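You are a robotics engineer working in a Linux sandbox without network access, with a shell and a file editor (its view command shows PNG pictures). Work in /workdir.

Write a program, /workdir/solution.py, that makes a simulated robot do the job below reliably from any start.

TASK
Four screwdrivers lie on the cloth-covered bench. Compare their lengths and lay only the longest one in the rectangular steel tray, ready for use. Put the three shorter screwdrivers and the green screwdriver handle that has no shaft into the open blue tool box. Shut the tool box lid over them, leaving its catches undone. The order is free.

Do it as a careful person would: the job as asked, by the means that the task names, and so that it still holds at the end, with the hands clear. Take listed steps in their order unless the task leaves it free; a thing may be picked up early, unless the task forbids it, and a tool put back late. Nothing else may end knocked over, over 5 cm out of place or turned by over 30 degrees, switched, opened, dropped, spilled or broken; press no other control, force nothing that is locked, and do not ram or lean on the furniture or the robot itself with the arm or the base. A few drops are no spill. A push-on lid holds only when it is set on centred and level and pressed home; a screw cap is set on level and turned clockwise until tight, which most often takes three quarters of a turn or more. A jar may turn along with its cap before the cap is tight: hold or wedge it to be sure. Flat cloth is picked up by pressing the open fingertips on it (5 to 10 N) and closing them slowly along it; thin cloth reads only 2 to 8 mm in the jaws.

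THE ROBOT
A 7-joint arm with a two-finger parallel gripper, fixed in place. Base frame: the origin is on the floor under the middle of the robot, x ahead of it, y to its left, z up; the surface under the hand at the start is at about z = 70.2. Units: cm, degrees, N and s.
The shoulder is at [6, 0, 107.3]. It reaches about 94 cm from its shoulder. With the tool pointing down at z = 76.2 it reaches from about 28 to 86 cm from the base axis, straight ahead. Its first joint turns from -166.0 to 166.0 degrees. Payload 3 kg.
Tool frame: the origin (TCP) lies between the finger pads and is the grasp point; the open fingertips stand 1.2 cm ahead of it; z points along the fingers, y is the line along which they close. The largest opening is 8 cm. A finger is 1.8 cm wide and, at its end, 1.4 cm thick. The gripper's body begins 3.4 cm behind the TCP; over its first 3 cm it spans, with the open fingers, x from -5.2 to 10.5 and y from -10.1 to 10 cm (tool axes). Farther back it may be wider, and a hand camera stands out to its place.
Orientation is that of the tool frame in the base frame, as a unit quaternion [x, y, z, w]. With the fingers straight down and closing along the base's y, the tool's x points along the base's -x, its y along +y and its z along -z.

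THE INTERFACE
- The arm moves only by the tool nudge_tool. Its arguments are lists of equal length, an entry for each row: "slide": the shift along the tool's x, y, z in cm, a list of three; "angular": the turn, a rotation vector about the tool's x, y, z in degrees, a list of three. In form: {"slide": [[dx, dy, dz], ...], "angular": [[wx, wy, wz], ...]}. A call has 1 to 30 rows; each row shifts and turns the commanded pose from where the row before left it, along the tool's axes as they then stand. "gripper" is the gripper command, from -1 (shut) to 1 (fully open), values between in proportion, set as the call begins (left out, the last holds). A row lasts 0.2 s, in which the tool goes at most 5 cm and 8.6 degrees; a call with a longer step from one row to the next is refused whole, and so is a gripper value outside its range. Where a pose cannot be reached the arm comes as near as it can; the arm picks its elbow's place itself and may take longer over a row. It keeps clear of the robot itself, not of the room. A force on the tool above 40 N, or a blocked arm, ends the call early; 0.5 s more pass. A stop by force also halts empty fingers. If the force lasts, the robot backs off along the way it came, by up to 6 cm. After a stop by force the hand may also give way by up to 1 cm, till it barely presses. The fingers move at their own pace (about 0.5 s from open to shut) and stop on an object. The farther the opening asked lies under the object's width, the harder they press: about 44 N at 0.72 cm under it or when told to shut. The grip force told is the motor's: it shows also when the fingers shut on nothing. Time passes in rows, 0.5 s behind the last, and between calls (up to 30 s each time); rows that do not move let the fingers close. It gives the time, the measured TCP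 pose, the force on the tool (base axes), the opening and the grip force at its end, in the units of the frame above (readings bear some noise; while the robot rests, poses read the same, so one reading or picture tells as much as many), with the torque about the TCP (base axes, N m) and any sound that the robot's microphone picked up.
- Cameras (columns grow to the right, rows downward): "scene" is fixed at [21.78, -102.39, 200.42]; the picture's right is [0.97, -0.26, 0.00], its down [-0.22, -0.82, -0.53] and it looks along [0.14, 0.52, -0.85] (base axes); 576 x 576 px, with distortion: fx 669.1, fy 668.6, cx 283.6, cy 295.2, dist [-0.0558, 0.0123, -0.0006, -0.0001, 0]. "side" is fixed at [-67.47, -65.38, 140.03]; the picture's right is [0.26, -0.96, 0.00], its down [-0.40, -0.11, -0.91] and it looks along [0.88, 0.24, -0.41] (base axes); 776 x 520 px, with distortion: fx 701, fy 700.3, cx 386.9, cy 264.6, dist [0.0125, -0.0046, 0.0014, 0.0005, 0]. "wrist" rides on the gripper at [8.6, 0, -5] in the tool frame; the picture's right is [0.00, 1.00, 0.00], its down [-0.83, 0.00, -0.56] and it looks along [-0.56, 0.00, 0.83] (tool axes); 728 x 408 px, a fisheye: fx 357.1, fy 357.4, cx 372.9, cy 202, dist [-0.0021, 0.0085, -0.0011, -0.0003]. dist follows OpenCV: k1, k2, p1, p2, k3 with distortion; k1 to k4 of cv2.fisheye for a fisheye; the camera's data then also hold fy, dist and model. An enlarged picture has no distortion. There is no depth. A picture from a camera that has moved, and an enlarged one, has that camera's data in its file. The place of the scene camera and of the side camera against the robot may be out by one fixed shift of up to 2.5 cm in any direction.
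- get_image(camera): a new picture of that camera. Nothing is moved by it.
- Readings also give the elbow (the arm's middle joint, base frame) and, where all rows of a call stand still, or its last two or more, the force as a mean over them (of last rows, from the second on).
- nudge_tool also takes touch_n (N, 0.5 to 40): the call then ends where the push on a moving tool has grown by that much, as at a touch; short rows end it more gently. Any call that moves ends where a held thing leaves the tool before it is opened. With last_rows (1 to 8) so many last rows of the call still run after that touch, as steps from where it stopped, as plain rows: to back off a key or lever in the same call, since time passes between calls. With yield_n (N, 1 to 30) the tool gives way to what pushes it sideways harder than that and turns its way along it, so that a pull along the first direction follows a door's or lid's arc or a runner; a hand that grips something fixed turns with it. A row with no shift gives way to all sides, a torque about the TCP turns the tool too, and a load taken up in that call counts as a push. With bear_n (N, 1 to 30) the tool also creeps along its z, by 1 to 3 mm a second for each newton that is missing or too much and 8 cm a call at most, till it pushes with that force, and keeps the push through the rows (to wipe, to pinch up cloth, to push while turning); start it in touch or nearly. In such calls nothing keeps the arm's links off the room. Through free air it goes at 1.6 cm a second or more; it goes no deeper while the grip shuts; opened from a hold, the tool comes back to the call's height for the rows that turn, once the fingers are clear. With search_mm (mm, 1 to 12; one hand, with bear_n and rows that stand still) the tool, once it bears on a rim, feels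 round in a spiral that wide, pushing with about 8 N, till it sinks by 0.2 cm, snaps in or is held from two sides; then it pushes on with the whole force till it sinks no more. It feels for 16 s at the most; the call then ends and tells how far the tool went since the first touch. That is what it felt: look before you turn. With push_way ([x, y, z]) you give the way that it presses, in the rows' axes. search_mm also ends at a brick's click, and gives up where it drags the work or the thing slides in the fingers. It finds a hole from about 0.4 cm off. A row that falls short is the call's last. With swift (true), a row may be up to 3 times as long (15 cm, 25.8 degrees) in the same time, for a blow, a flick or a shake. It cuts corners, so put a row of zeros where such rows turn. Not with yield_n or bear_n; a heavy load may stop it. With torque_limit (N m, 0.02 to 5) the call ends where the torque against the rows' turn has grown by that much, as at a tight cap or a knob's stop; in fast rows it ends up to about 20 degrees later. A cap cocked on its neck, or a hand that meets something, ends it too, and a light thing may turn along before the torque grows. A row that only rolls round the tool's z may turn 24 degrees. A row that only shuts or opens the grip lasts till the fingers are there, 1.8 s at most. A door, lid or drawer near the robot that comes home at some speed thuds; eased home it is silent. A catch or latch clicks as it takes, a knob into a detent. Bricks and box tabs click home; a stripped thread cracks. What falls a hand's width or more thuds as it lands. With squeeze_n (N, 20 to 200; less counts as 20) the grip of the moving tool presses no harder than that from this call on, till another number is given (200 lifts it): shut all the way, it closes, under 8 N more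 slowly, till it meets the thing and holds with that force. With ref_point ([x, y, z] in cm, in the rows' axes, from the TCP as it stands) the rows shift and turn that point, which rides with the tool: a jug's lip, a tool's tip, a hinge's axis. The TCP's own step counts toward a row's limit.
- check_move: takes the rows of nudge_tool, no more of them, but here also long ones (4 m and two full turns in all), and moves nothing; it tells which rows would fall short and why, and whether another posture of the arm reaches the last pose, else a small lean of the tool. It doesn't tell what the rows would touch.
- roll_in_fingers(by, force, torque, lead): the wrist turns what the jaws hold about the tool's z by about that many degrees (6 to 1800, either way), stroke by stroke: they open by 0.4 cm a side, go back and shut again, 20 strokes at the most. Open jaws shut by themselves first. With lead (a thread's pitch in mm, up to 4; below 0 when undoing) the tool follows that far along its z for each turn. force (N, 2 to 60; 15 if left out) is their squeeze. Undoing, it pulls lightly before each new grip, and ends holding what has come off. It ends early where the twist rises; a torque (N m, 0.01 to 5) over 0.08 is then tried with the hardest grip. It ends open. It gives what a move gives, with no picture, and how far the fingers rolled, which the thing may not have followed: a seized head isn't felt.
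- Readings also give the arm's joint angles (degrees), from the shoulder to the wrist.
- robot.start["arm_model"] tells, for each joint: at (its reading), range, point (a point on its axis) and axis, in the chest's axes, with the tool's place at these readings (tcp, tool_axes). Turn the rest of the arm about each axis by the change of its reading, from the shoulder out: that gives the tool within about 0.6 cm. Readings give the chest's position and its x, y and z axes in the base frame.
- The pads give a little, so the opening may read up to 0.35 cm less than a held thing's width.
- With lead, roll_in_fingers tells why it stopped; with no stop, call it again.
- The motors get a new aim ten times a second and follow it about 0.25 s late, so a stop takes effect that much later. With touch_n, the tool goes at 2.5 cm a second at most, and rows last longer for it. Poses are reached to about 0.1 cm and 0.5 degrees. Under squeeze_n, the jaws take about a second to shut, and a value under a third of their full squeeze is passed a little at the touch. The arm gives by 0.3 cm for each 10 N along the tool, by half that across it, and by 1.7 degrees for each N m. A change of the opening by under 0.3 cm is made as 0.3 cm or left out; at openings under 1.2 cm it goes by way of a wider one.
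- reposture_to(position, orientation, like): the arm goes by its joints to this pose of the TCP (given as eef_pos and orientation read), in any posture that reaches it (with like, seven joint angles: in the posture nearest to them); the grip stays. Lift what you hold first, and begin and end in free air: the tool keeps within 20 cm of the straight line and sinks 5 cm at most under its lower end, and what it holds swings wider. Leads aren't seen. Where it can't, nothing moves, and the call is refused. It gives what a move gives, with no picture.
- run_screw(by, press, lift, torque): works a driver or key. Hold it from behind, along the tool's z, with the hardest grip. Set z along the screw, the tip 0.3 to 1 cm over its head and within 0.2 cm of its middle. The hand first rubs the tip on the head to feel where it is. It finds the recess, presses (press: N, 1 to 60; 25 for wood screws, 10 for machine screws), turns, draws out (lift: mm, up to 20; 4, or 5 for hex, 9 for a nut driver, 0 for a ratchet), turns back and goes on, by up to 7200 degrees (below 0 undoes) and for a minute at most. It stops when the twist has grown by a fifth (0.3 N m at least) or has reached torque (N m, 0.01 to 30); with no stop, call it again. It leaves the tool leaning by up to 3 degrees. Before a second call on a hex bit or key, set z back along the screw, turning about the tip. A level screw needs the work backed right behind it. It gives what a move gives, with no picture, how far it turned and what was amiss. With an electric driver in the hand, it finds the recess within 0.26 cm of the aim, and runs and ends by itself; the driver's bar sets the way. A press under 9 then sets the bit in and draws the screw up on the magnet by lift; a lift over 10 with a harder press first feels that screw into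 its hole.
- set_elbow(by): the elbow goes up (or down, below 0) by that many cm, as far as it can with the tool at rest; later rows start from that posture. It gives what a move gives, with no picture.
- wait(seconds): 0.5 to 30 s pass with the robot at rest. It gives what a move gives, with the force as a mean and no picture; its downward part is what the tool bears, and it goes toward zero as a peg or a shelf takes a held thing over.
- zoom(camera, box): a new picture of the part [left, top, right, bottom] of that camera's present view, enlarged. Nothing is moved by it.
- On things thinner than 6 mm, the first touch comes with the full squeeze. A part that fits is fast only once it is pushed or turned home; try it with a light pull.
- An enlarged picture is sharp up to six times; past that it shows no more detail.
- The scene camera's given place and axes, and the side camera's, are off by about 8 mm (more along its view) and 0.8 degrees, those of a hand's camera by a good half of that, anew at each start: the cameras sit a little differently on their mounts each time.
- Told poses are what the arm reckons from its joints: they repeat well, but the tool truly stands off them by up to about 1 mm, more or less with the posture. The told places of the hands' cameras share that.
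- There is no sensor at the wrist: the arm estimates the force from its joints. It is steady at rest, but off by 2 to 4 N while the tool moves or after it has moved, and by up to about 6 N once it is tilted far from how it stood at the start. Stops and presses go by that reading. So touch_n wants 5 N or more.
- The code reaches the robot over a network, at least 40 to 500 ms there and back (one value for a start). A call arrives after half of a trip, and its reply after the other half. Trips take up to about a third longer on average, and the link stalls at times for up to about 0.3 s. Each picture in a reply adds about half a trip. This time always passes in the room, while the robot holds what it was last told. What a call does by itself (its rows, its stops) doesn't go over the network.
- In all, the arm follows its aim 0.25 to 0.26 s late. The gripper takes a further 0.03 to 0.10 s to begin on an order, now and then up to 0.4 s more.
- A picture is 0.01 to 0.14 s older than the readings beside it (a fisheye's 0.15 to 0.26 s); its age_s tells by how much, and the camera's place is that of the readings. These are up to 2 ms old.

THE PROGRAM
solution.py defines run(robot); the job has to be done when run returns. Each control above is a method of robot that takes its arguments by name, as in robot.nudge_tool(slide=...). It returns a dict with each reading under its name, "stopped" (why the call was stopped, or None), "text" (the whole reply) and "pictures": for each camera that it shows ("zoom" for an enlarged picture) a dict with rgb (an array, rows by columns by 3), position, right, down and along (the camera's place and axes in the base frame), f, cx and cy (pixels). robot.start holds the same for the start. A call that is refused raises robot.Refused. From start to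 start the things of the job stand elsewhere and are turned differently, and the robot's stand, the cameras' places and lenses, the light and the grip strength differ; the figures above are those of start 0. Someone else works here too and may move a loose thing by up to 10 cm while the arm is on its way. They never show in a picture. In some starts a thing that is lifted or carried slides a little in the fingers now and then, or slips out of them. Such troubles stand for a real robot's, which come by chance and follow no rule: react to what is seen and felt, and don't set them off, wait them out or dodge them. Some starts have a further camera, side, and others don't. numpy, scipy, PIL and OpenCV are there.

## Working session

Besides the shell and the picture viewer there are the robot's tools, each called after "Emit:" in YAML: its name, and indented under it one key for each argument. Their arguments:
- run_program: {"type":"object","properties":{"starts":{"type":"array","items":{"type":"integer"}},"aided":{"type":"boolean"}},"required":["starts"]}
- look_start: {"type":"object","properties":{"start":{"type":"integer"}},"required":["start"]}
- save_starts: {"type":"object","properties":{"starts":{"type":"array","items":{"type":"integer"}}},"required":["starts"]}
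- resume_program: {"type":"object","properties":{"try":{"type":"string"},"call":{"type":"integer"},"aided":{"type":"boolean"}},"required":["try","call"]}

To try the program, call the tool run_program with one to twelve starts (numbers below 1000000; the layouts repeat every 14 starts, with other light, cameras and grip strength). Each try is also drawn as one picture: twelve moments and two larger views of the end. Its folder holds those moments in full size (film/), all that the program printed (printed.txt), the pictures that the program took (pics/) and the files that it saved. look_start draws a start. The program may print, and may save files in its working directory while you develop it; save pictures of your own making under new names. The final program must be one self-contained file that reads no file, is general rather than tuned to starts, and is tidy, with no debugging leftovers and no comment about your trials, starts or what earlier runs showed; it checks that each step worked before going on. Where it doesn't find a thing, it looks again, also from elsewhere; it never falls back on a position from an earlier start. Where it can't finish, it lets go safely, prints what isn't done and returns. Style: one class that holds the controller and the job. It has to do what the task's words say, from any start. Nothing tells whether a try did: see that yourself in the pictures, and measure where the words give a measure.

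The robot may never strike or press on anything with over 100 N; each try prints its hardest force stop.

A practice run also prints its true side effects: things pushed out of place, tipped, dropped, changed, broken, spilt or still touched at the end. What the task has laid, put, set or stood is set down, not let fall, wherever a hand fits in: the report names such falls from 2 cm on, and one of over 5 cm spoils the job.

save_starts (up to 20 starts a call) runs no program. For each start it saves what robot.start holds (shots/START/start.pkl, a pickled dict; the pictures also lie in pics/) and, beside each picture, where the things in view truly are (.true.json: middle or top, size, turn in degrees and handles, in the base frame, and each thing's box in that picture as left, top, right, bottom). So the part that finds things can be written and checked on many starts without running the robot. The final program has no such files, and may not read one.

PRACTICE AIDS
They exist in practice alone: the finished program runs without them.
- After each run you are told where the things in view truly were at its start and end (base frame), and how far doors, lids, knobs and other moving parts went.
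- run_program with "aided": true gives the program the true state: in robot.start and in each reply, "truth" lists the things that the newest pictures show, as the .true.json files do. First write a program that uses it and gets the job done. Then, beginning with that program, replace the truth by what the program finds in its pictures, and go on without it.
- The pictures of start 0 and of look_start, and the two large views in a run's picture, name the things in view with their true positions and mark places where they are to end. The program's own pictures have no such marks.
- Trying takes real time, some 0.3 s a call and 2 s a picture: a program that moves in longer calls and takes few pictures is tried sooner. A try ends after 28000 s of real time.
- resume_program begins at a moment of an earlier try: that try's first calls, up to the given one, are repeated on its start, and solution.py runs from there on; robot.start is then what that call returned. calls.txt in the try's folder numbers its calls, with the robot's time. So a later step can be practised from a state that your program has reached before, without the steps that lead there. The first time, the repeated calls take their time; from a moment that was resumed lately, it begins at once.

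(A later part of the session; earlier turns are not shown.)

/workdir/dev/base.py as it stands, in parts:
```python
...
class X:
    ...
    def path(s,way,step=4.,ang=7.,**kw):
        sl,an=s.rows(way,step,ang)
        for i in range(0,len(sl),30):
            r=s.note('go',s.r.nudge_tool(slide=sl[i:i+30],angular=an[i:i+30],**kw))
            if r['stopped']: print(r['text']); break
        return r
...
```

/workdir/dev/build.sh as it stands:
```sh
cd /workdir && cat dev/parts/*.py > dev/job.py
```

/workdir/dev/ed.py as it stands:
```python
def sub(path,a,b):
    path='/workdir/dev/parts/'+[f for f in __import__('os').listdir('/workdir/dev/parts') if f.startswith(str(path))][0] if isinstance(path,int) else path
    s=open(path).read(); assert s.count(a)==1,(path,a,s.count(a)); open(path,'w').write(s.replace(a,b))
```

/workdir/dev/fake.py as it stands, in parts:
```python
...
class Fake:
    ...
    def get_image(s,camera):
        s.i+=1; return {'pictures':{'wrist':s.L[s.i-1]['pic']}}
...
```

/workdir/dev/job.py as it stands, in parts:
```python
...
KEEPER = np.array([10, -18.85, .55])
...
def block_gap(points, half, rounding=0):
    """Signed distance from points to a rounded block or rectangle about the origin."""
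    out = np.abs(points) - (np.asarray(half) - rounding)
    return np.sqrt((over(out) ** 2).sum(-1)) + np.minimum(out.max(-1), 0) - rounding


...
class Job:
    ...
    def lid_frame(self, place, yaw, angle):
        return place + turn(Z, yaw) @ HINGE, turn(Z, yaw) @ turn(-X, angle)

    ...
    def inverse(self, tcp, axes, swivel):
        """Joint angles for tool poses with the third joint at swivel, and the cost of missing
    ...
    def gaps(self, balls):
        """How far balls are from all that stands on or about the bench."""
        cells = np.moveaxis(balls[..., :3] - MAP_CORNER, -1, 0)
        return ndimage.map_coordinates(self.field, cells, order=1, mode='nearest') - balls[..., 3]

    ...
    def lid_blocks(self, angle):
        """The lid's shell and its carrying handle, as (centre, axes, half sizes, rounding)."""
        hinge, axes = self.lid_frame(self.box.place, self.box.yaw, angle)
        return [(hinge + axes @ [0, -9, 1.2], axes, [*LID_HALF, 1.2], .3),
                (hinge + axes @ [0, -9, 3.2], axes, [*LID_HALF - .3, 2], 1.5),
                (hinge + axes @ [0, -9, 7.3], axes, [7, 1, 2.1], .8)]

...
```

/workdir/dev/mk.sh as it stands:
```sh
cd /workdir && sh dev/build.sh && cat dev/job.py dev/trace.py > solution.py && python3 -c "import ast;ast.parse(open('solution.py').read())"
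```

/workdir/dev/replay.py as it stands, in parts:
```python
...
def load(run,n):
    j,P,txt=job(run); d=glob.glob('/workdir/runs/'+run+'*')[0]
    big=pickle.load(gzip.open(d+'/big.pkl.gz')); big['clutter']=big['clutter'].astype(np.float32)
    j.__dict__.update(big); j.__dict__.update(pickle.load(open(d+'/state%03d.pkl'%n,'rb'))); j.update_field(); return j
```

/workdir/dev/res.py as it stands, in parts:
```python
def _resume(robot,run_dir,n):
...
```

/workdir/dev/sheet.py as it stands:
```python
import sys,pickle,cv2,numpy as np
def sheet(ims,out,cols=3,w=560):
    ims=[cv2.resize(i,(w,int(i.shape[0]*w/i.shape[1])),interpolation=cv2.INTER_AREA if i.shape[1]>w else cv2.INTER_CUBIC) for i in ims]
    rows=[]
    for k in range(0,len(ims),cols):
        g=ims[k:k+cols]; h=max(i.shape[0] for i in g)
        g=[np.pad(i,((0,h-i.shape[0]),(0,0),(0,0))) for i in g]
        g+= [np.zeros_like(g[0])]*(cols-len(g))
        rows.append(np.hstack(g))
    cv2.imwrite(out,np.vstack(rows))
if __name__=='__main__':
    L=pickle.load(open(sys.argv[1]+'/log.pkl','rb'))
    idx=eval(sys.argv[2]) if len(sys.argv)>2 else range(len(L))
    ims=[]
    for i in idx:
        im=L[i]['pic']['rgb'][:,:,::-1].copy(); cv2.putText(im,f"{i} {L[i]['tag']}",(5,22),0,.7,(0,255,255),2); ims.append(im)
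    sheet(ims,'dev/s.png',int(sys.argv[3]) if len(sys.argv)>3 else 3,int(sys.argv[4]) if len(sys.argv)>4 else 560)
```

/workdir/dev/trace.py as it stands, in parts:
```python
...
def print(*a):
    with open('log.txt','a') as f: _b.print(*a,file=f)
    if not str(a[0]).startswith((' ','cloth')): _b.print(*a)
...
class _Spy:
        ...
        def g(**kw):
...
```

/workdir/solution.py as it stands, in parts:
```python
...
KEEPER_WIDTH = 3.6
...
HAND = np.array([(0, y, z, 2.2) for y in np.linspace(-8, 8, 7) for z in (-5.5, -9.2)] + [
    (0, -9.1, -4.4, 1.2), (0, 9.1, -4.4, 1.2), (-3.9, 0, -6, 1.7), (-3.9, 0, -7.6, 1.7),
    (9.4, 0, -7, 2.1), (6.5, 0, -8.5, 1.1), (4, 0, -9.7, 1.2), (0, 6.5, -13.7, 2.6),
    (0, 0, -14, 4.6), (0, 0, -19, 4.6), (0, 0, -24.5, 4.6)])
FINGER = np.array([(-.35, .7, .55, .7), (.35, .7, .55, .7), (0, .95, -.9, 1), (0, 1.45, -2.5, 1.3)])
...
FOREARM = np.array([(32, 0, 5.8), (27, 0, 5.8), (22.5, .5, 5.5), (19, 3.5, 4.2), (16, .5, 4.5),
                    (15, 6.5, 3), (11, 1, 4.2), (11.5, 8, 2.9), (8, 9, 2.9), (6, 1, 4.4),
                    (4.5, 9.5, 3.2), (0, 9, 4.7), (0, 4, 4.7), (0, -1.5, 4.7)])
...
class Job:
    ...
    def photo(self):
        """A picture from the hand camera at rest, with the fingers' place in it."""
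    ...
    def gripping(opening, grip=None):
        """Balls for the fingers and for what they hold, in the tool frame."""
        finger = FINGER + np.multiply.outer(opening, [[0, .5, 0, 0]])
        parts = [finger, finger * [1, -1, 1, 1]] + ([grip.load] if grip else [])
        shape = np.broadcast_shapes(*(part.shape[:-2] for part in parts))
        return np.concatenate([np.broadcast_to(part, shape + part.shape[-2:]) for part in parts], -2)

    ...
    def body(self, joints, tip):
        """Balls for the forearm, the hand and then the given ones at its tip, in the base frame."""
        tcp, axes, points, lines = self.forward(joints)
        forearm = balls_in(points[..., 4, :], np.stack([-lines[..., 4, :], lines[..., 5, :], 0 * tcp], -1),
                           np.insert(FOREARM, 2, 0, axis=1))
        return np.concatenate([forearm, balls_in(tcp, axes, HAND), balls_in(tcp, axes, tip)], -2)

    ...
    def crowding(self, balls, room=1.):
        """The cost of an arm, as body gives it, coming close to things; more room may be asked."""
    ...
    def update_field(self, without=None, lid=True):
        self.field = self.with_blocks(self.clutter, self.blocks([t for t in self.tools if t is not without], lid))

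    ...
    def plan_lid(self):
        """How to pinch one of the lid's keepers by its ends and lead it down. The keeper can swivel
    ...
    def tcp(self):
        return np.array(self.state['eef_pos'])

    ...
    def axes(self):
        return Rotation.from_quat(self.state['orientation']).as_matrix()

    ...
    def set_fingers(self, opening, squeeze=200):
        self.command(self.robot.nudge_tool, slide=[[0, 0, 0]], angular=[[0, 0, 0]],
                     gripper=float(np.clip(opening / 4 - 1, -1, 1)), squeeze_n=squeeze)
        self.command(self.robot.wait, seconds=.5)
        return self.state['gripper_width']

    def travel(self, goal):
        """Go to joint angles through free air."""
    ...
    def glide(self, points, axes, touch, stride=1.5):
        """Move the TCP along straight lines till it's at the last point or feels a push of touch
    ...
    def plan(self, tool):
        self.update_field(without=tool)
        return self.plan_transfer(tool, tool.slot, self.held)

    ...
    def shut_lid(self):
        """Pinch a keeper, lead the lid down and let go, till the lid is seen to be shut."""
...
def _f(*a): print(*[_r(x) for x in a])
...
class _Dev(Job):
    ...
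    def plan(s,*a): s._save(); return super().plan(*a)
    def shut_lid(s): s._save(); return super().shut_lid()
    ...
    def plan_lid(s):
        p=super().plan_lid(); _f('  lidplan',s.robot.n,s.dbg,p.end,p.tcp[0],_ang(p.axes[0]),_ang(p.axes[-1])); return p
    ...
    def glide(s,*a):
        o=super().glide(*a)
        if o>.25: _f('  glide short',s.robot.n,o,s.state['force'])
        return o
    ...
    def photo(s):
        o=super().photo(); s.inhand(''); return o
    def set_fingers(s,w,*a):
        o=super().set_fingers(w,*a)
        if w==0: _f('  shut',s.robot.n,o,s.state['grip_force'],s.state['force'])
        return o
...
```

```bash
cd /workdir; ls; ls runs 2>/dev/null | tail -30; cat dev/res.py; cat dev/ev.py; for s in 81 79 76 70 74 82 93 77; do echo == $s; grep -n -A12 lidplan $(ls -d */019_start$s 019_start$s 2>/dev/null | head -1)/log.txt | cut -c1-220; done
```

```text
dev
pics
runs
shots
solution.py
start0
010_start57
011_start57
012_start57
013_start57
014_start57
015_start58
015_start59
015_start60
015_start61
015_start62
015_start63
016_start60
017_start64
017_start65
017_start66
017_start67
017_start68
017_start69
018_start60
019_start70
019_start74
019_start76
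019_start77
019_start79
019_start81
019_start82
019_start93
020_start77
021_start70
022_start70

def _resume(robot,run_dir,n):
    import gzip,pickle
    big=pickle.load(gzip.open(run_dir+'/big.pkl.gz')); big['clutter']=big['clutter'].astype(np.float32)
    j=_Dev.__new__(_Dev); j.__dict__.update(big); j.__dict__.update(pickle.load(open(run_dir+'/state%03d.pkl'%n,'rb')))
    j.robot=_Spy(robot); j.robot.n=CALL; j.state=robot.start; j._big=1
    for t in j.tools: t.__dict__.update(HANDLES[t.colour]); t.__dict__.setdefault('laid',True)
    j.__dict__.setdefault('blocked',[])
    for t in robot.start.get('truth') or []: j.robot.T[t['name']]=t
    j.update_field(); return j
import sys,glob,re,numpy as np
for pat in sys.argv[1:]:
  for run in sorted(glob.glob('/workdir/runs/'+pat+'*')):
    print('==',run.split('/')[-1]); last=''
    for l in open((glob.glob(run+'/log.txt')+[run+'/printed.txt'])[0]):
        l=l.rstrip()
        m=re.match(r'\s+T \d+ (.*?) (\[.*?\]) -> (\[.*?\])',l)
        if m:
            d=np.linalg.norm(np.subtract(eval(m[2]),eval(m[3])))
            if d>1.7 and 'lid' not in m[1] or d>.5 and not re.search('screwdriver|tool ?box',m[1]): print(l[:130])
        elif 'STOP' in l: print(re.sub(r'; the commanded.*?\[',' [',l).replace('the force on the tool changed by as much as was asked','force')[:150])
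        elif l.startswith('  inhand'):
            v=re.search(r'(\[.*?\]) (\S+) (\S+)',l); c=eval(v[1])
            if abs(c[2])>.25 or abs(c[1])>.3 or abs(c[0])>.7: print(l,'|',last)
        elif l.startswith('  shut'): last=l.strip()[:20]
        elif l.startswith('  find'):
            p=l.split(); s=float(p[4]); lim=dict(yellow=.7,brown=.82,red=.8,green=.5,blue=.55)[p[2]]
            e=re.search(r'\((\[.*?\]), (-?\d+)\)',l); bad=e and (np.abs(eval(e[1])[:2]).max()>.8 or abs(int(e[2]))>9 and (p[2]!='green' or abs(int(e[2]))<171))
            inbox=float(p[5].strip('[,'))>69
            if s<(.48 if inbox else lim) or bad: print(l[:120])
        elif l.startswith('  plan'):
            c=min(eval(re.search(r'\[.*?\]',l)[0])); fall=float(re.search(r'fall (\S+)',l)[1])
            if c>25 or fall>1.6: print(l[:200])
        elif l.startswith('  lidplan'):
            if min(eval(re.search(r'\[.*?\]',l)[0]))>25: print(l[:200])
        elif l.startswith('  SHOVE'): print(l)
        elif l.startswith('  tight'):
            if float(l.split()[-1])<1: print(l)
        elif not l.startswith(' ') and not l.startswith('cloth'): print(l[:150])
== 81
49:  lidplan 205 [43.3, 29.3, 15.0, 12.2] 4.84 [89.53, -3.9, 98.89] [-0.0, 34.0, 0.0] [-0.0, 27.0, 0.0]
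50-  shut 213 3.58 19.2 [0.1, -0.4, 3.1]
51-      T 214 tool box lid [92.7, 6.0, 88.7] -> [78.9, 6.0, 83.8] -0.0 
52-   STOP 214 nudge_tool stopped in row 23: the held thing left the tool; the commanded pose is now the measured one [70.69, -3.73, 88.41] [-0.3, 0.0, 0.1] 1.67
53-   SOUND 214 heard: thud
54-  glide short 214 6.37 [-0.3, 0.0, 0.1]
55-  box 227 [78.68, 5.93, 270.62, 2.23] 3 [(6.4, 0.14)]
56-cloth [36.0, 38.0, 37.0]
57-end 227 497.6 750.23 [-0.37, -0.23, 0.09, 0.23, 0.03, 0.05] 70.2
== 79
57:  lidplan 206 [60.9, 53.2, 56.3, 50.4] 26.82 [65.26, 18.28, 98.34] [-176.0, 21.0, 0.0] [-176.0, -16.0, 0.0]
58-  shut 212 3.59 18.7 [-3.0, 3.9, 0.2]
59-      T 213 tool box lid [64.6, 8.2, 87.6] -> [77.6, 9.3, 87.4] 26.1 
60-      T 214 tool box lid [77.6, 9.3, 87.4] -> [80.3, 9.5, 83.8] -0.0 
61-   SOUND 214 heard: thud
62-  glide short 216 0.26 [-0.1, 4.4, -1.0]
63-  box 227 [80.1, 9.51, 95.02, 1.36] 3 [(3.0, 0.07)]
64-cloth [29.0, 29.0, 27.0]
65-end 227 531.5 820.01 [-0.02, 0.21, 0.08, -0.4, 0.09, -0.24] 70.2
== 76
54:  lidplan 232 [43.3, 30.2, 16.0, 12.7] 4.42 [94.27, -4.85, 98.93] [0.0, 36.0, 0.0] [0.0, 28.0, 0.0]
55-  shut 240 3.58 17.8 [-0.2, 2.0, 2.0]
56-      T 241 thin screwdriver [83.8, 11.2, 71.3] -> [83.9, 10.8, 71.3] -5.0 0
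57-      T 241 short screwdriver [82.2, 7.0, 71.5] -> [82.4, 6.6, 71.5] -9.0 0
58-      T 241 stubby screwdriver [84.9, -3.7, 72.2] -> [85.4, -4.0, 72.2] -57.0 0
59-      T 241 screwdriver handle [84.5, 2.2, 71.7] -> [84.8, 1.8, 71.7] 162.0 0
60-      T 241 tool box lid [97.7, 5.2, 88.7] -> [84.0, 4.9, 83.8] -0.0 
61-      T 241 tool box right catch [72.5, -4.8, 76.7] -> [73.0, -5.3, 76.7] 80.0 
62-      T 241 tool box [83.9, 5.2, 75.0] -> [84.2, 4.9, 75.0] -89.0 0
63-      T 241 tool box left catch [72.5, 15.2, 76.7] -> [72.5, 14.7, 76.7] 80.0 
64-   STOP 241 nudge_tool stopped in row 26: the held thing left the tool; the commanded pose is now the measured one [74.75, -4.93, 85.73] [-2.2, 0.2, -0.7] 0.13
65-   SOUND 241 heard: thud
66-  glide short 241 3.61 [-2.2, 0.2, -0.7]
== 70
51:  lidplan 196 [43.8, 32.3, 16.8, 14.0] 4.54 [94.32, -8.66, 98.9] [0.0, 39.0, 0.0] [0.0, 28.0, 0.0]
52-  shut 204 3.59 20.0 [1.7, -0.5, 1.0]
53-      T 205 stubby screwdriver [82.9, -7.6, 72.2] -> [83.1, -7.8, 72.2] 147.0 0
54-      T 205 tool box lid [97.7, 1.4, 88.7] -> [83.7, 1.1, 83.8] -0.0 
55-      T 205 tool box right catch [72.5, -8.6, 76.7] -> [72.6, -9.0, 76.7] 80.0 
56-      T 205 tool box [83.9, 1.4, 75.0] -> [83.9, 1.1, 75.0] -89.0 0
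57-      T 205 tool box left catch [72.5, 11.4, 76.7] -> [72.4, 11.0, 76.7] 80.0 
58-   STOP 205 nudge_tool stopped in row 29: the held thing left the tool; the commanded pose is now the measured one [74.02, -8.89, 82.13] [-1.2, -1.6, 0.1] 0.53
59-   SOUND 205 heard: thud
60-  box 218 [83.68, 1.03, 270.66, 2.22] 3 [(7.1, 0.2)]
61-cloth [36.0, 36.0, 34.0]
62-end 218 494.5 741.91 [0.24, -0.06, 0.8, 0.16, 0.02, -0.23] 70.2
== 74
48:  lidplan 194 [42.4, 31.3, 14.1, 10.1] 4.11 [89.27, -8.5, 98.92] [-0.0, 34.0, 0.0] [-0.0, 32.0, 0.0]
49-  shut 202 3.59 19.2 [0.9, 0.7, 5.6]
50-      T 203 tool box lid [92.7, 1.5, 88.8] -> [78.8, 1.4, 84.1] 2.3 
51-      T 204 tool box lid [78.8, 1.4, 84.1] -> [78.6, 1.4, 83.8] -0.0 
52-   SOUND 204 heard: thud
53-  box 216 [78.56, 1.4, 270.05, 2.24] 3 [(6.1, 0.15)]
54-cloth [37.0, 38.0, 36.0]
55-end 216 444.0 720.58 [-0.04, 0.11, -0.69, -0.22, -0.37, 0.28] 70.2
== 82
54:  lidplan 221 [124.5, 95.0, 17.1, 13.1] 4.53 [94.31, -10.15, 98.92] [0.0, 36.0, 0.0] [0.0, 27.0, 0.0]
55-  shut 233 3.59 17.3 [0.2, 0.2, 3.3]
56-      T 234 tool box lid [97.7, -0.1, 88.7] -> [83.9, -0.1, 84.0] 1.6 
57-  glide short 234 0.28 [-2.6, -0.4, 1.0]
58-   SOUND 235 heard: thud
59-  box 247 [83.84, 0.0, 270.26, 1.4] 3 [(7.7, 0.19)]
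60-cloth [39.0, 39.0, 37.0]
61-end 247 564.4 812.27 [0.28, -0.12, 0.37, -0.37, -0.03, -0.06] 70.2
== 93
65:  lidplan 231 [60.7, 53.2, 56.1, 50.3] 26.75 [65.25, 18.22, 98.36] [-176.0, 19.0, 0.0] [-176.0, -16.0, 0.0]
66-  shut 237 3.58 20.1 [-1.4, 1.9, -0.4]
67-      T 238 tool box lid [64.6, 8.2, 87.6] -> [77.5, 9.3, 87.5] 26.5 
68-      T 239 tool box lid [77.5, 9.3, 87.5] -> [79.4, 9.4, 85.3] 10.2 
69-      T 241 tool box lid [79.4, 9.4, 85.3] -> [80.3, 9.5, 83.8] -0.0 
70-   SOUND 241 heard: thud
71-  glide short 241 0.3 [-0.1, -0.9, -0.6]
72-  box 252 [80.13, 9.48, 95.01, 1.52] 3 [(2.9, 0.07)]
73-cloth [33.0, 35.0, 35.0]
74-end 252 608.6 899.76 [-0.03, -0.09, -0.1, 0.49, 0.28, 0.03] 70.2
== 77
60:  lidplan 233 [77.0, 63.7, 15.9, 14.4] 2.16 [95.4, 8.93, 98.07] [0.0, 40.0, 0.0] [0.0, 27.0, 0.0]
61-  shut 241 3.6 19.0 [0.6, -2.3, 2.3]
62-      T 242 stubby screwdriver [79.5, 11.1, 72.2] -> [79.7, 10.9, 72.2] 148.0 22
63-      T 242 tool box lid [96.6, 18.9, 87.6] -> [81.0, 18.7, 83.8] -0.0 
64-      T 242 tool box right catch [69.6, 9.0, 76.7] -> [69.8, 8.6, 76.7] 80.0 
65-      T 242 tool box left catch [69.6, 29.0, 76.7] -> [69.6, 28.6, 76.7] 80.0 
66-   STOP 242 nudge_tool stopped in row 24: the held thing left the tool; the commanded pose is now the measured one [72.49, 8.85, 87.92] [0.0, -1.2, -0.7] 1.22
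67-   SOUND 242 heard: thud
68-  glide short 242 6.65 [0.0, -1.2, -0.7]
69-  box 255 [80.93, 18.56, -89.49, 2.23] 3 [(6.9, 0.18)]
70-cloth [35.0, 37.0, 36.0]
71-end 255 531.7 820.65 [0.08, 0.26, -0.69, -0.01, -0.43, 0.4] 70.2
```

```bash
cd /workdir; ls runs/019_start81 runs/019_start81/film; sed -n 200,230p runs/019_start81/calls.txt | cut -c1-200; cat dev/lidtest.py dev/lt.sh | head -60
```

```text
runs/019_start81:
big.pkl.gz
calls.txt
film
film.png
log.txt
pics
printed.txt
solution.py
state056.pkl
state076.pkl
state100.pkl
state126.pkl
state153.pkl
state196.pkl

runs/019_start81/film:
00_0s.png
01_24s.png
02_43s.png
03_65s.png
04_108s.png
05_137s.png
06_169s.png
07_223s.png
08_266s.png
09_342s.png
10_404s.png
11_498s.png
200 438.9 s reposture_to
201 440.2 s wait
202 440.4 s get_image
203 442.4 s reposture_to
204 443.6 s wait
205 443.9 s get_image
206 451.7 s nudge_tool
207 453.0 s wait
208 456.3 s reposture_to
209 459.3 s reposture_to
210 460.9 s reposture_to
211 463.7 s nudge_tool
212 465.6 s nudge_tool
213 466.9 s wait
214 476.8 s nudge_tool
215 478.1 s nudge_tool
216 479.4 s wait
217 482.5 s nudge_tool
218 486.0 s reposture_to
219 489.1 s reposture_to
220 490.3 s wait
221 490.6 s get_image
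222 493.1 s reposture_to
223 494.4 s wait
224 494.6 s get_image
225 496.4 s reposture_to
226 497.6 s wait
227 497.9 s get_image
def run(robot):
    robot.start['pictures']=robot.get_image(camera='wrist')['pictures']; j=Job(robot); j.box.place=np.array([83.97,-4.06,70.2]); j.box.yaw=269.91; j.box.lid=92.88
    def tell(tag):
        T={t['name']:t for t in j.state.get('truth') or []}
        print(tag,np.round(j.tcp,2),j.state['gripper_width'],j.state['grip_force'],j.state['force'],T.get('tool box lid',{}).get('now'),T.get('tool box',{}).get('centre'),j.state['stopped'])
    share=np.linspace(0,1,30); angles=92.88*(1-share); pitch=P0+(P1-P0)*share
    hinge,lid=j.lid_frame(j.box.place,j.box.yaw,angles); axes=aim(180,pitch); tcp=hinge+lid@K-D*axes[...,2]
    j.glide(tcp[:1],axes[:1],9); tell('at'); j.set_fingers(W,20); tell('shut'); j.photo()
    for k in range(1,30,6):
        j.glide(tcp[k:k+6],axes[k:k+6],15); tell('%d %.1f'%(k,angles[min(k+5,29)])); j.photo()
    j.set_fingers(5.6); tell('open')
cd /workdir; cat dev/job.py > solution.py; echo "$1" >> solution.py; cat dev/lidtest.py >> solution.py
```

```bash
cd /workdir; cat > dev/lid2.py <<'EOF'
def run(robot):
    j=_resume(robot,RUN,STATE)
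    j.robot.start['pictures']=robot.get_image(camera='wrist')['pictures']
    j.box.place=np.array([*BOXP[:2],70.2]); j.box.yaw,j.box.lid=BOXP[2:]
    def tell(tag):
        T=j.robot.T
        _f(tag,j.tcp,j.state['gripper_width'],j.state['grip_force'],j.state['force'],j.state['wrist_torque'],T.get('tool box lid',{}).get('now'),T.get('tool box',{}).get('centre'),j.state['stopped'])
    j.update_field(lid=False); plan=j.plan_lid(); j.update_field()
    j.set_fingers(KEEPER_WIDTH+2); j.travel(plan.start)
    j.glide(plan.tcp[:1],plan.axes[:1],9); j.photo(); tell('at'); j.set_fingers(0,SQ); j.photo(); tell('shut')
    for k in range(1,30,5):
        j.glide(plan.tcp[k:k+5],plan.axes[k:k+5],15); j.photo(); tell(str(k))
    j.set_fingers(5.6); j.photo(); tell('open')
EOF
grep -n "box 205" runs/019_start81/log.txt
sh dev/mk.sh; cat dev/res.py >> solution.py; echo "CALL=205; RUN='/workdir/runs/019_start81'; STATE=196; SQ=200; BOXP=[78.7,5.95,270.6,92.6]" >> solution.py; cat dev/lid2.py >> solution.py; grep -n "^  box" runs/019_start81/log.txt
```

```text
48:  box 205 [78.78, 6.12, 269.91, 94.49] 3 [(2.8, 0.1)]
2:  box 56 [78.72, 6.05, 270.04, 94.73] 6 [(7.0, 0.12)]
48:  box 205 [78.78, 6.12, 269.91, 94.49] 3 [(2.8, 0.1)]
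55:  box 227 [78.68, 5.93, 270.62, 2.23] 3 [(6.4, 0.14)]
```

```bash
cd /workdir; sed -i 's/BOXP=\[78.7,5.95,270.6,92.6\]/BOXP=[78.78,6.12,269.91,94.49]/' solution.py; grep -n "^CALL" solution.py
```

```text
1310:CALL=205; RUN='/workdir/runs/019_start81'; STATE=196; SQ=200; BOXP=[78.78,6.12,269.91,94.49]
```

Emit:
resume_program:
  try: "019_start81"
  call: 205
  aided: true

```text
start 81: the program ran to its end; ended at 501 s after 35 calls; force stops 0; side effects: toolbox lid is still touched; picture: runs/023_start81/film.png
truly, at the start (base frame, cm): large screwdriver middle [27.4, -41.9, 71.5], turned 102.0 degrees; tool tray top [60.1, -29.5, 70.6], turned -102.0 degrees; thin screwdriver middle [25.8, -24.9, 70.9], turned -168.0 degrees; toolbox top [79.0, 6.0, 70.6], turned -90.0 degrees; short screwdriver middle [32.1, -13.9, 71.1], turned -138.0 degrees; stubby screwdriver middle [48.2, -62.2, 71.8], turned -130.0 degrees; screwdriver handle middle [26.6, -68.7, 71.3], turned 170.0 degrees; tool box lid middle [92.7, 6.0, 88.8], turned to 92.6 degrees (shut 0.0, open 105.0)
truly, at the end (base frame, cm): large screwdriver middle [59.9, -29.8, 71.9], turned -125.0 degrees; tool tray top [60.1, -29.5, 70.6], turned -101.0 degrees; thin screwdriver middle [77.9, 12.2, 71.3], turned 17.0 degrees; short screwdriver middle [77.8, 7.1, 71.5], turned 9.0 degrees; stubby screwdriver middle [80.0, -2.1, 72.2], turned 34.0 degrees; screwdriver handle middle [78.0, 2.9, 71.7], turned -145.0 degrees; tool box lid middle [78.6, 6.0, 83.8], turned to -0.0 degrees (shut 0.0, open 105.0); tool box right catch middle [67.4, -4.0, 76.7], turned to 80.0 degrees (shut 0.0, open 80.0); steel tumbler middle [59.0, -5.0, 75.2], turned -90.0 degrees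; steel plate middle [63.5, 4.5, 70.4], turned -87.0 degrees; tool box middle [78.8, 6.0, 75.0], turned -90.0 degrees; tool box left catch middle [67.4, 16.0, 76.7], turned to 80.0 degrees (shut 0.0, open 80.0); grease tin middle [53.0, 5.0, 71.6], turned -80.0 degrees; spray bottle middle [55.0, 19.0, 83.7], turned -30.0 degrees; steel tray middle [60.1, -29.5, 71.6], turned -101.0 degrees; spray bottle trigger middle [51.8, 20.9, 92.7], turned to -0.0 degrees (shut 0.0, open 20.0)
truly, parts that move: tool box lid turns from 0 (shut) to 105 (open) degrees: 92.6 at the start, -0 to 92.7 on the way, -0 at the end; tool box right catch turns from 0 (shut) to 80 (open) degrees: 80 at the start, 80 to 80 on the way, 80 at the end; spray bottle trigger turns from 0 (shut) to 20 (open) degrees: -0 at the start, -0 to -0 on the way, -0 at the end; tool box left catch turns from 0 (shut) to 80 (open) degrees: 80 at the start, 80 to 80 on the way, 80 at the end; kitchen scale tare button slides from 0 (shut) to 2 (open) mm: -0 at the start, -0 to -0 on the way, -0 at the end; bulb switch rocker turns from -7 (shut) to 7 (open) degrees: 7 at the start, 7 to 7 on the way, 7 at the end
at [89.47, -3.85, 99.03] 5.63 0.0 [-1.0, -0.4, 2.2] [-0.05, -0.24, 0.02] 92.7 [78.9, 6.0, 75.0] None
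shut [89.49, -3.88, 99.04] 3.58 38.2 [0.6, -0.8, 1.6] [0.21, -0.15, 0.55] 92.7 [78.9, 6.0, 75.0] None
1 [84.46, -3.91, 98.69] 3.58 37.7 [1.7, 0.3, 2.3] [-0.2, -0.09, -0.19] 77.1 [78.9, 6.0, 75.0] None
6 [79.68, -3.89, 97.08] 3.58 37.9 [2.9, -2.4, 0.2] [-0.28, 0.0, 0.02] 61.8 [78.9, 6.1, 75.0] None
11 [75.44, -3.82, 94.69] 3.58 37.7 [3.0, 0.1, 0.8] [0.18, -0.06, 0.16] 48.1 [78.5, 6.1, 75.0] None
16 [71.88, -3.77, 91.1] 3.58 37.6 [-1.6, 4.8, 4.0] [-0.45, -0.25, -0.41] 32.2 [78.5, 6.1, 75.0] None
21 [69.69, -4.09, 86.07] 3.56 37.8 [-3.6, -1.1, 1.6] [-0.45, -0.07, -0.11] 14.3 [78.8, 5.9, 75.0] None
26 [68.84, -3.95, 82.29] 3.57 37.7 [-1.1, -3.9, 1.4] [-0.3, -0.08, -0.12] 2.2 [78.8, 6.0, 75.0] None
open [68.89, -3.79, 82.45] 5.57 0.0 [-2.4, 0.1, 0.7] [-0.11, -0.07, 0.09] -0.0 [78.8, 6.0, 75.0] None
```

```bash
cd /workdir; cat runs/023_start81/log.txt | cut -c1-200; ls runs/023_start81/pics; cat dev/pv.py
```

```text
  lidplan 205 [43.3, 29.3, 15.0, 12.2] 4.93 [89.52, -3.9, 98.89] [-0.0, 34.0, 0.0] [-0.0, 26.0, 0.0]
at [89.47, -3.85, 99.03] 5.63 0.0 [-1.0, -0.4, 2.2] [-0.05, -0.24, 0.02] 92.7 [78.9, 6.0, 75.0] None
  shut 215 3.58 38.6 [0.3, -0.4, 1.3]
shut [89.49, -3.88, 99.04] 3.58 38.2 [0.6, -0.8, 1.6] [0.21, -0.15, 0.55] 92.7 [78.9, 6.0, 75.0] None
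      T 218 tool box lid [92.7, 6.1, 88.7] -> [90.0, 6.1, 89.6] 77.1 
1 [84.46, -3.91, 98.69] 3.58 37.7 [1.7, 0.3, 2.3] [-0.2, -0.09, -0.19] 77.1 [78.9, 6.0, 75.0] None
      T 221 tool box lid [90.0, 6.1, 89.6] -> [87.3, 6.1, 89.8] 61.9 
6 [79.68, -3.89, 97.08] 3.58 37.9 [2.9, -2.4, 0.2] [-0.28, 0.0, 0.02] 61.8 [78.9, 6.1, 75.0] None
      T 224 thin screwdriver [77.9, 12.3, 71.3] -> [77.6, 12.3, 71.3] 16.0 0
      T 224 short screwdriver [77.9, 7.2, 71.5] -> [77.5, 7.2, 71.5] 8.0 0
      T 224 stubby screwdriver [80.0, -2.1, 72.2] -> [79.5, -2.1, 72.2] 33.0 0
      T 224 screwdriver handle [78.0, 3.0, 71.7] -> [77.6, 3.0, 71.7] -146.0 0
      T 224 tool box lid [87.3, 6.1, 89.8] -> [84.5, 6.0, 89.3] 48.2 
      T 224 tool box right catch [67.4, -3.9, 76.7] -> [66.9, -3.7, 76.7] 80.0 
      T 224 tool box [78.9, 6.1, 75.0] -> [78.5, 6.1, 75.0] -91.0 0
      T 224 tool box left catch [67.4, 16.1, 76.7] -> [67.2, 16.3, 76.7] 80.0 
11 [75.44, -3.82, 94.69] 3.58 37.7 [3.0, 0.1, 0.8] [0.18, -0.06, 0.16] 48.1 [78.5, 6.1, 75.0] None
      T 227 tool box lid [84.5, 6.0, 89.3] -> [82.0, 6.0, 88.1] 32.3 
  glide short 227 0.33 [-1.5, 4.6, 4.3]
16 [71.88, -3.77, 91.1] 3.58 37.6 [-1.6, 4.8, 4.0] [-0.45, -0.25, -0.41] 32.2 [78.5, 6.1, 75.0] None
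      T 230 thin screwdriver [77.6, 12.3, 71.3] -> [77.8, 12.1, 71.3] 17.0 0
      T 230 short screwdriver [77.5, 7.2, 71.5] -> [77.8, 7.0, 71.5] 9.0 0
      T 230 stubby screwdriver [79.5, -2.1, 72.2] -> [80.0, -2.2, 72.2] 34.0 0
      T 230 screwdriver handle [77.6, 3.0, 71.7] -> [78.0, 2.8, 71.7] -145.0 0
      T 230 tool box lid [81.9, 6.0, 88.1] -> [79.9, 5.9, 85.9] 14.4 
      T 230 tool box right catch [66.9, -3.7, 76.7] -> [67.3, -4.1, 76.7] 80.0 
      T 230 tool box [78.5, 6.1, 75.0] -> [78.8, 5.9, 75.0] -90.0 0
      T 230 tool box left catch [67.2, 16.3, 76.7] -> [67.3, 15.9, 76.7] 80.0 
  glide short 230 0.31 [-4.4, -1.8, 2.4]
21 [69.69, -4.09, 86.07] 3.56 37.8 [-3.6, -1.1, 1.6] [-0.45, -0.07, -0.11] 14.3 [78.8, 5.9, 75.0] None
      T 233 tool box lid [79.9, 5.9, 85.9] -> [78.8, 6.0, 84.1] 2.4 
26 [68.84, -3.95, 82.29] 3.57 37.7 [-1.1, -3.9, 1.4] [-0.3, -0.08, -0.12] 2.2 [78.8, 6.0, 75.0] None
      T 236 tool box lid [78.8, 6.0, 84.1] -> [78.6, 6.0, 83.8] -0.0 
   SOUND 236 heard: thud
open [68.89, -3.79, 82.45] 5.57 0.0 [-2.4, 0.1, 0.7] [-0.11, -0.07, 0.09] -0.0 [78.8, 6.0, 75.0] None
242_wrist.json
242_wrist.png
243_wrist.json
243_wrist.png
252_wrist.json
252_wrist.png
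256_wrist.json
256_wrist.png
259_wrist.json
259_wrist.png
263_wrist.json
263_wrist.png
266_wrist.json
266_wrist.png
269_wrist.json
269_wrist.png
272_wrist.json
272_wrist.png
275_wrist.json
275_wrist.png
279_wrist.json
279_wrist.png
import sys,glob,cv2; sys.path.insert(0,'/workdir/dev')
from sheet import sheet
def pics(run):
    calls=[int(l.split()[0]) for l in open(run+'/calls.txt') if 'get_image' in l]
    fs=sorted(f for f in glob.glob(run+'/pics/*.png') if '/000_' not in f)
    return dict(zip(calls,fs))
if __name__=='__main__':
    run=glob.glob('/workdir/runs/'+sys.argv[1]+'*')[0]; P=pics(run)
    ims=[]
    for n in sys.argv[2].split(','):
        im=cv2.imread(P[int(n)]); cv2.putText(im,n,(5,22),0,.7,(0,255,255),2); ims.append(im)
    sheet(ims,'/workdir/dev/s.png',int(sys.argv[3]) if len(sys.argv)>3 else 2,int(sys.argv[4]) if len(sys.argv)>4 else 728)
```

```bash
cd /workdir; cat dev/ed.py; python3 - <<'EOF'
import sys; sys.path.insert(0,'dev')
from ed import sub
sub(5,"""            balls = self.body(joints, self.gripping(KEEPER_WIDTH + 2))
            arm = balls[..., :len(FOREARM) + len(HAND), :]
""","""            arm = self.body(joints, FINGER[:0])
""")
sub(5,"each = strain + self.crowding(balls, 1.3) + 8","each = strain + self.crowding(arm, 1.3) + 8")
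sub(5,"end=(0, 50), swivel=(-50, 50)","end=(1.5, 50), swivel=(-50, 50)")
sub(7,"abs(self.set_fingers(0, 20) - KEEPER_WIDTH)","abs(self.set_fingers(0) - KEEPER_WIDTH)")
EOF
cat > dev/lid3.py <<'EOF'
def run(robot):
    j=_resume(robot,RUN,STATE)
    j.robot.start['pictures']=robot.get_image(camera='wrist')['pictures']
    j.shut_lid()
EOF
ls runs/019_start79/state* runs/019_start77/state* runs/019_start81/state* runs/019_start76/state*
sh dev/mk.sh; cat dev/res.py >> solution.py; echo "CALL=196; RUN='/workdir/runs/019_start81'; STATE=196" >> solution.py; cat dev/lid3.py >> solution.py
```

```text
def sub(path,a,b):
    path='/workdir/dev/parts/'+[f for f in __import__('os').listdir('/workdir/dev/parts') if f.startswith(str(path))][0] if isinstance(path,int) else path
    s=open(path).read(); assert s.count(a)==1,(path,a,s.count(a)); open(path,'w').write(s.replace(a,b))
runs/019_start76/state065.pkl
runs/019_start76/state091.pkl
runs/019_start76/state113.pkl
runs/019_start76/state140.pkl
runs/019_start76/state165.pkl
runs/019_start76/state175.pkl
runs/019_start76/state183.pkl
runs/019_start76/state222.pkl
runs/019_start77/state066.pkl
runs/019_start77/state091.pkl
runs/019_start77/state111.pkl
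runs/019_start77/state138.pkl
runs/019_start77/state165.pkl
runs/019_start77/state188.pkl
runs/019_start77/state224.pkl
runs/019_start79/state056.pkl
runs/019_start79/state079.pkl
runs/019_start79/state101.pkl
runs/019_start79/state127.pkl
runs/019_start79/state153.pkl
runs/019_start79/state195.pkl
runs/019_start81/state056.pkl
runs/019_start81/state076.pkl
runs/019_start81/state100.pkl
runs/019_start81/state126.pkl
runs/019_start81/state153.pkl
runs/019_start81/state196.pkl
```

Emit:
resume_program:
  try: "019_start81"
  call: 196
  aided: true

```text
start 81: the program ran to its end; ended at 499 s after 32 calls; force stops 0; side effects: none; picture: runs/024_start81/film.png
truly, at the start (base frame, cm): large screwdriver middle [27.4, -41.9, 71.5], turned 102.0 degrees; tool tray top [60.1, -29.5, 70.6], turned -102.0 degrees; thin screwdriver middle [25.8, -24.9, 70.9], turned -168.0 degrees; toolbox top [79.0, 6.0, 70.6], turned -90.0 degrees; short screwdriver middle [32.1, -13.9, 71.1], turned -138.0 degrees; stubby screwdriver middle [48.2, -62.2, 71.8], turned -130.0 degrees; screwdriver handle middle [26.6, -68.7, 71.3], turned 170.0 degrees; tool box lid middle [92.7, 6.0, 88.8], turned to 92.6 degrees (shut 0.0, open 105.0)
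truly, at the end (base frame, cm): large screwdriver middle [59.9, -29.8, 71.9], turned -125.0 degrees; tool tray top [60.1, -29.5, 70.6], turned -101.0 degrees; thin screwdriver middle [77.8, 12.3, 71.3], turned 16.0 degrees; short screwdriver middle [77.6, 7.3, 71.5], turned 9.0 degrees; stubby screwdriver middle [79.7, -2.0, 72.2], turned 34.0 degrees; screwdriver handle middle [77.8, 3.0, 71.7], turned -146.0 degrees; tool box lid middle [78.4, 6.2, 83.8], turned to -0.0 degrees (shut 0.0, open 105.0); spray bottle trigger middle [51.8, 20.9, 92.7], turned to -0.0 degrees (shut 0.0, open 20.0); kitchen scale tare button middle [60.1, 40.0, 89.9], slid to -0.0 (shut 0.0, open 0.2); spray bottle middle [55.0, 19.0, 83.7], turned -30.0 degrees; kitchen scale middle [68.7, 45.5, 88.9], turned -90.0 degrees; bulb switch rocker middle [86.8, 0.0, 134.3], turned to 7.0 degrees (shut -7.0, open 7.0); tool box left catch middle [67.3, 16.3, 76.7], turned to 80.0 degrees (shut 0.0, open 80.0)
truly, parts that move: tool box lid turns from 0 (shut) to 105 (open) degrees: 92.6 at the start, -0 to 93 on the way, -0 at the end; tool box right catch turns from 0 (shut) to 80 (open) degrees: 80 at the start, 80 to 80 on the way, 80 at the end; spray bottle trigger turns from 0 (shut) to 20 (open) degrees: -0 at the start, -0 to -0 on the way, -0 at the end; tool box left catch turns from 0 (shut) to 80 (open) degrees: 80 at the start, 80 to 80 on the way, 80 at the end; kitchen scale tare button slides from 0 (shut) to 2 (open) mm: -0 at the start, -0 to -0 on the way, -0 at the end; bulb switch rocker turns from -7 (shut) to 7 (open) degrees: 7 at the start, 7 to 7 on the way, 7 at the end
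```

```bash
cd /workdir; cat runs/024*/log.txt | cut -c1-200
```

```text
  box 205 [78.77, 6.14, 269.81, 94.3] 3 [(2.9, 0.1)]
  lidplan 205 [43.3, 29.3, 15.0, 12.1] 5.92 [89.43, -3.9, 98.9] [-0.0, 33.0, 0.0] [-0.0, 30.0, 0.0]
  shut 213 3.58 38.5 [0.4, -0.7, 3.8]
      T 214 thin screwdriver [77.9, 12.1, 71.3] -> [77.7, 12.3, 71.3] 16.0 0
      T 214 short screwdriver [77.9, 7.1, 71.5] -> [77.6, 7.3, 71.5] 9.0 0
      T 214 stubby screwdriver [80.1, -2.2, 72.2] -> [79.7, -2.0, 72.2] 34.0 0
      T 214 screwdriver handle [78.1, 2.9, 71.7] -> [77.8, 3.0, 71.7] -146.0 0
      T 214 tool box lid [92.7, 6.0, 88.7] -> [78.7, 6.1, 84.3] 3.1 
      T 214 tool box right catch [67.5, -4.0, 76.7] -> [67.1, -3.7, 76.7] 80.0 
      T 214 tool box [78.9, 6.0, 75.0] -> [78.6, 6.2, 75.0] -91.0 0
      T 214 tool box left catch [67.4, 16.0, 76.7] -> [67.3, 16.3, 76.7] 80.0 
  glide short 214 0.39 [-2.9, -2.9, 1.2]
      T 215 tool box lid [78.7, 6.1, 84.3] -> [78.4, 6.2, 83.8] -0.0 
   SOUND 215 heard: thud
  box 227 [78.29, 6.06, 269.4, 2.11] 3 [(6.6, 0.15)]
```

```bash
cd /workdir; cat dev/replay.py; cat > /tmp/t.py <<'EOF'
import sys; sys.path.insert(0,'/workdir/dev')
import numpy as np, replay, job
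from job import *
j=replay.load('019_start81',196)
j.box.place=np.array([78.77,6.14,70.2]); j.box.yaw=269.81; j.box.lid=94.3
j.update_field(lid=False)
p=j.plan_lid(); print(p.end,p.cost)
for end in (8,6,4,1.5):
    hinge,lid=j.lid_frame(j.box.place,j.box.yaw,np.array(end)); axes=p.axes[-1]
    for side in (-1,1):
        tcp=hinge+lid@(KEEPER*[side,1,1])-.65*axes[:,2]
        if tcp[1]>0: continue
        q,s=j.inverse(tcp,axes,0.); arm=j.body(q,FINGER[:0]); g=j.gaps(arm)
        to_lid = np.min([block_gap((arm[..., :3] - centre[..., None, :]) @ turned, half, rounding) for centre, turned, half, rounding in j.lid_blocks(np.array(end))], 0) - arm[..., 3]
        print(end,tcp.round(1),s,j.crowding(arm,1.3),g.min(),g.argmin(),to_lid.min(),to_lid.argmin(),q.round())
EOF
python3 /tmp/t.py
```

```text
from fake import *
import json,re
from pv import pics
from types import SimpleNamespace as NS
def view(path,width=6):
    d=json.load(open(path[:-4]+'.json')); rgb=cv2.imread(path)[:,:,::-1].copy()
    A=Rot.from_matrix(np.array([d['right'],d['down'],d['along']]).T).as_matrix(); p=np.array(d['position'])
    C=np.array([[0,1,0],[-.829,0,-.559],[-.559,0,.829]]).T; R=A@C.T; tcp=p-R@CAMERA
    return NS(rgb=rgb,place=p,axes=A,fingers=balls_in(tcp,R,Job.gripping(width)),d=d,tcp=tcp,R=R)
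def job(run):
    run=glob.glob('/workdir/runs/'+run+'*')[0]; n=int(run.split('start')[1])
    r=NS(start=pickle.load(open('/workdir/shots/%d/start.pkl'%(n%14),'rb'))); j=Job(r); P=pics(run)
    d=json.load(open(run+'/pics/000_wrist.json')); j.lens=dict(j.lens); j.lens.update({k:d[k] for k in ('f','fy','cx','cy','dist') if k in d})
    txt=open((glob.glob(run+'/log.txt')+[run+'/printed.txt'])[0]).read(); m=re.search(r'^end .*?(\[.*\]) ([\d.]+)',txt,re.M)
    if m: j.mount=np.array(eval(m[1]))
    m=re.search(r'^cloth (\[.*\])',txt,re.M)
    if m: j.cloth=np.array(eval(m[1]))
    return j,P,txt
import gzip
def load(run,n):
    j,P,txt=job(run); d=glob.glob('/workdir/runs/'+run+'*')[0]
    big=pickle.load(gzip.open(d+'/big.pkl.gz')); big['clutter']=big['clutter'].astype(np.float32)
    j.__dict__.update(big); j.__dict__.update(pickle.load(open(d+'/state%03d.pkl'%n,'rb'))); j.update_field(); return j
6.0439590749196865 12.068954262935229
8 [68.9 -3.8 83.3] 6.21344763822405 0.0 2.4460027694702147 30 3.0416588444369896 14 [  -8.   32.    0.  126.  -26.   -9. -161.]
6 [68.8 -3.8 82.7] 0.0 0.4997267789599217 1.8266222953796387 30 2.9143087152125453 14 [  -8.   33.    0.  126.  -23.  -10. -164.]
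4 [68.7 -3.8 82. ] 0.0 3.3857118239576547 1.2121034145355225 30 2.783172812221679 14 [  -7.   34.    0.  126.  -20.  -10. -166.]
1.5 [68.7 -3.8 81.2] 0.0 10.434881278428998 0.463581132888794 30 2.615702414856014 14 [  -7.   35.    0.  126.  -17.  -11. -169.]
```

```bash
cd /workdir; sed -i "s/^CALL=.*/CALL=195; RUN='\/workdir\/runs\/019_start79'; STATE=195/" solution.py
```

```text
(no output)
```

Emit:
resume_program:
  try: "019_start79"
  call: 195
  aided: true

```text
start 79: the program ran to its end; ended at 530 s after 33 calls; force stops 1, the hardest at 40 N; side effects: none; picture: runs/025_start79/film.png
truly, at the start (base frame, cm): large screwdriver middle [21.8, -28.1, 71.5], turned -95.0 degrees; tool tray top [54.0, -27.2, 70.6], turned 0.0 degrees; thin screwdriver middle [31.6, -33.4, 70.9], turned 80.0 degrees; short screwdriver middle [39.7, -11.7, 71.1], turned 161.0 degrees; stubby screwdriver middle [46.7, -43.1, 71.8], turned -109.0 degrees; screwdriver handle middle [30.7, -58.4, 71.3], turned -13.0 degrees; tool box lid middle [64.6, 8.3, 87.6], turned to 105.0 degrees (shut 0.0, open 105.0)
truly, at the end (base frame, cm): large screwdriver middle [53.9, -27.3, 71.9], turned 23.0 degrees; tool tray top [54.0, -27.2, 70.6], turned 0.0 degrees; thin screwdriver middle [79.8, 14.0, 71.3], turned -33.0 degrees; short screwdriver middle [80.5, 9.9, 71.5], turned -37.0 degrees; stubby screwdriver middle [79.3, 1.7, 72.2], turned -32.0 degrees; screwdriver handle middle [77.9, 7.3, 71.7], turned 150.0 degrees; tool box lid middle [80.3, 9.6, 83.8], turned to -0.0 degrees (shut 0.0, open 105.0); spray bottle trigger middle [51.8, 21.9, 92.7], turned to -0.0 degrees (shut 0.0, open 20.0); kitchen scale tare button middle [60.1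, 40.0, 89.9], slid to -0.0 (shut 0.0, open 0.2); spray bottle middle [55.0, 20.0, 83.7], turned -30.0 degrees; kitchen scale middle [68.7, 45.5, 88.9], turned -90.0 degrees
truly, parts that move: tool box lid turns from 0 (shut) to 105 (open) degrees: 105 at the start, -0 to 105 on the way, -0 at the end; spray bottle trigger turns from 0 (shut) to 20 (open) degrees: -0 at the start, -0 to -0 on the way, -0 at the end; kitchen scale tare button slides from 0 (shut) to 2 (open) mm: -0 at the start, -0 to -0 on the way, -0 at the end; tool box left catch turns from 0 (shut) to 80 (open) degrees: 80 at the start, 80 to 80 on the way, 80 at the end; tool box right catch turns from 0 (shut) to 80 (open) degrees: 80 at the start, 80 to 80 on the way, 80 at the end; top right chest drawer slides from 0 (shut) to 343 (open) mm: 0 at the start, 0 to 0 on the way, 0 at the end
```

```bash
cd /workdir; cat runs/025*/log.txt | cut -c1-200
```

```text
  box 206 [80.02, 9.43, 94.48, 104.25] 3 [(11.7, 0.21)]
  lidplan 206 [60.9, 53.3, 56.2, 50.4] 26.55 [65.23, 18.31, 98.35] [-176.0, 20.0, 0.0] [-176.0, -16.0, 0.0]
  shut 212 3.58 40.0 [-0.7, 3.7, 0.2]
      T 213 tool box lid [64.6, 8.2, 87.6] -> [77.6, 9.3, 87.4] 25.9 
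      T 214 tool box lid [77.6, 9.3, 87.4] -> [79.4, 9.5, 85.3] 9.7 
   STOP 214 nudge_tool stopped in row 1: the force on the tool passed its limit at 40 N (the readings are from after the stop); the commanded pose is now the measured one [86.79, 20.13, 89.19] [3.3, 2
      T 216 tool box lid [79.4, 9.5, 85.3] -> [80.3, 9.6, 83.8] -0.0 
   SOUND 216 heard: thud
  tight way 216 [4.0, 20.0] [0.0, 0.0] 15.06 1.48
  box 227 [80.1, 9.59, 95.09, 1.42] 3 [(2.9, 0.06)]
```

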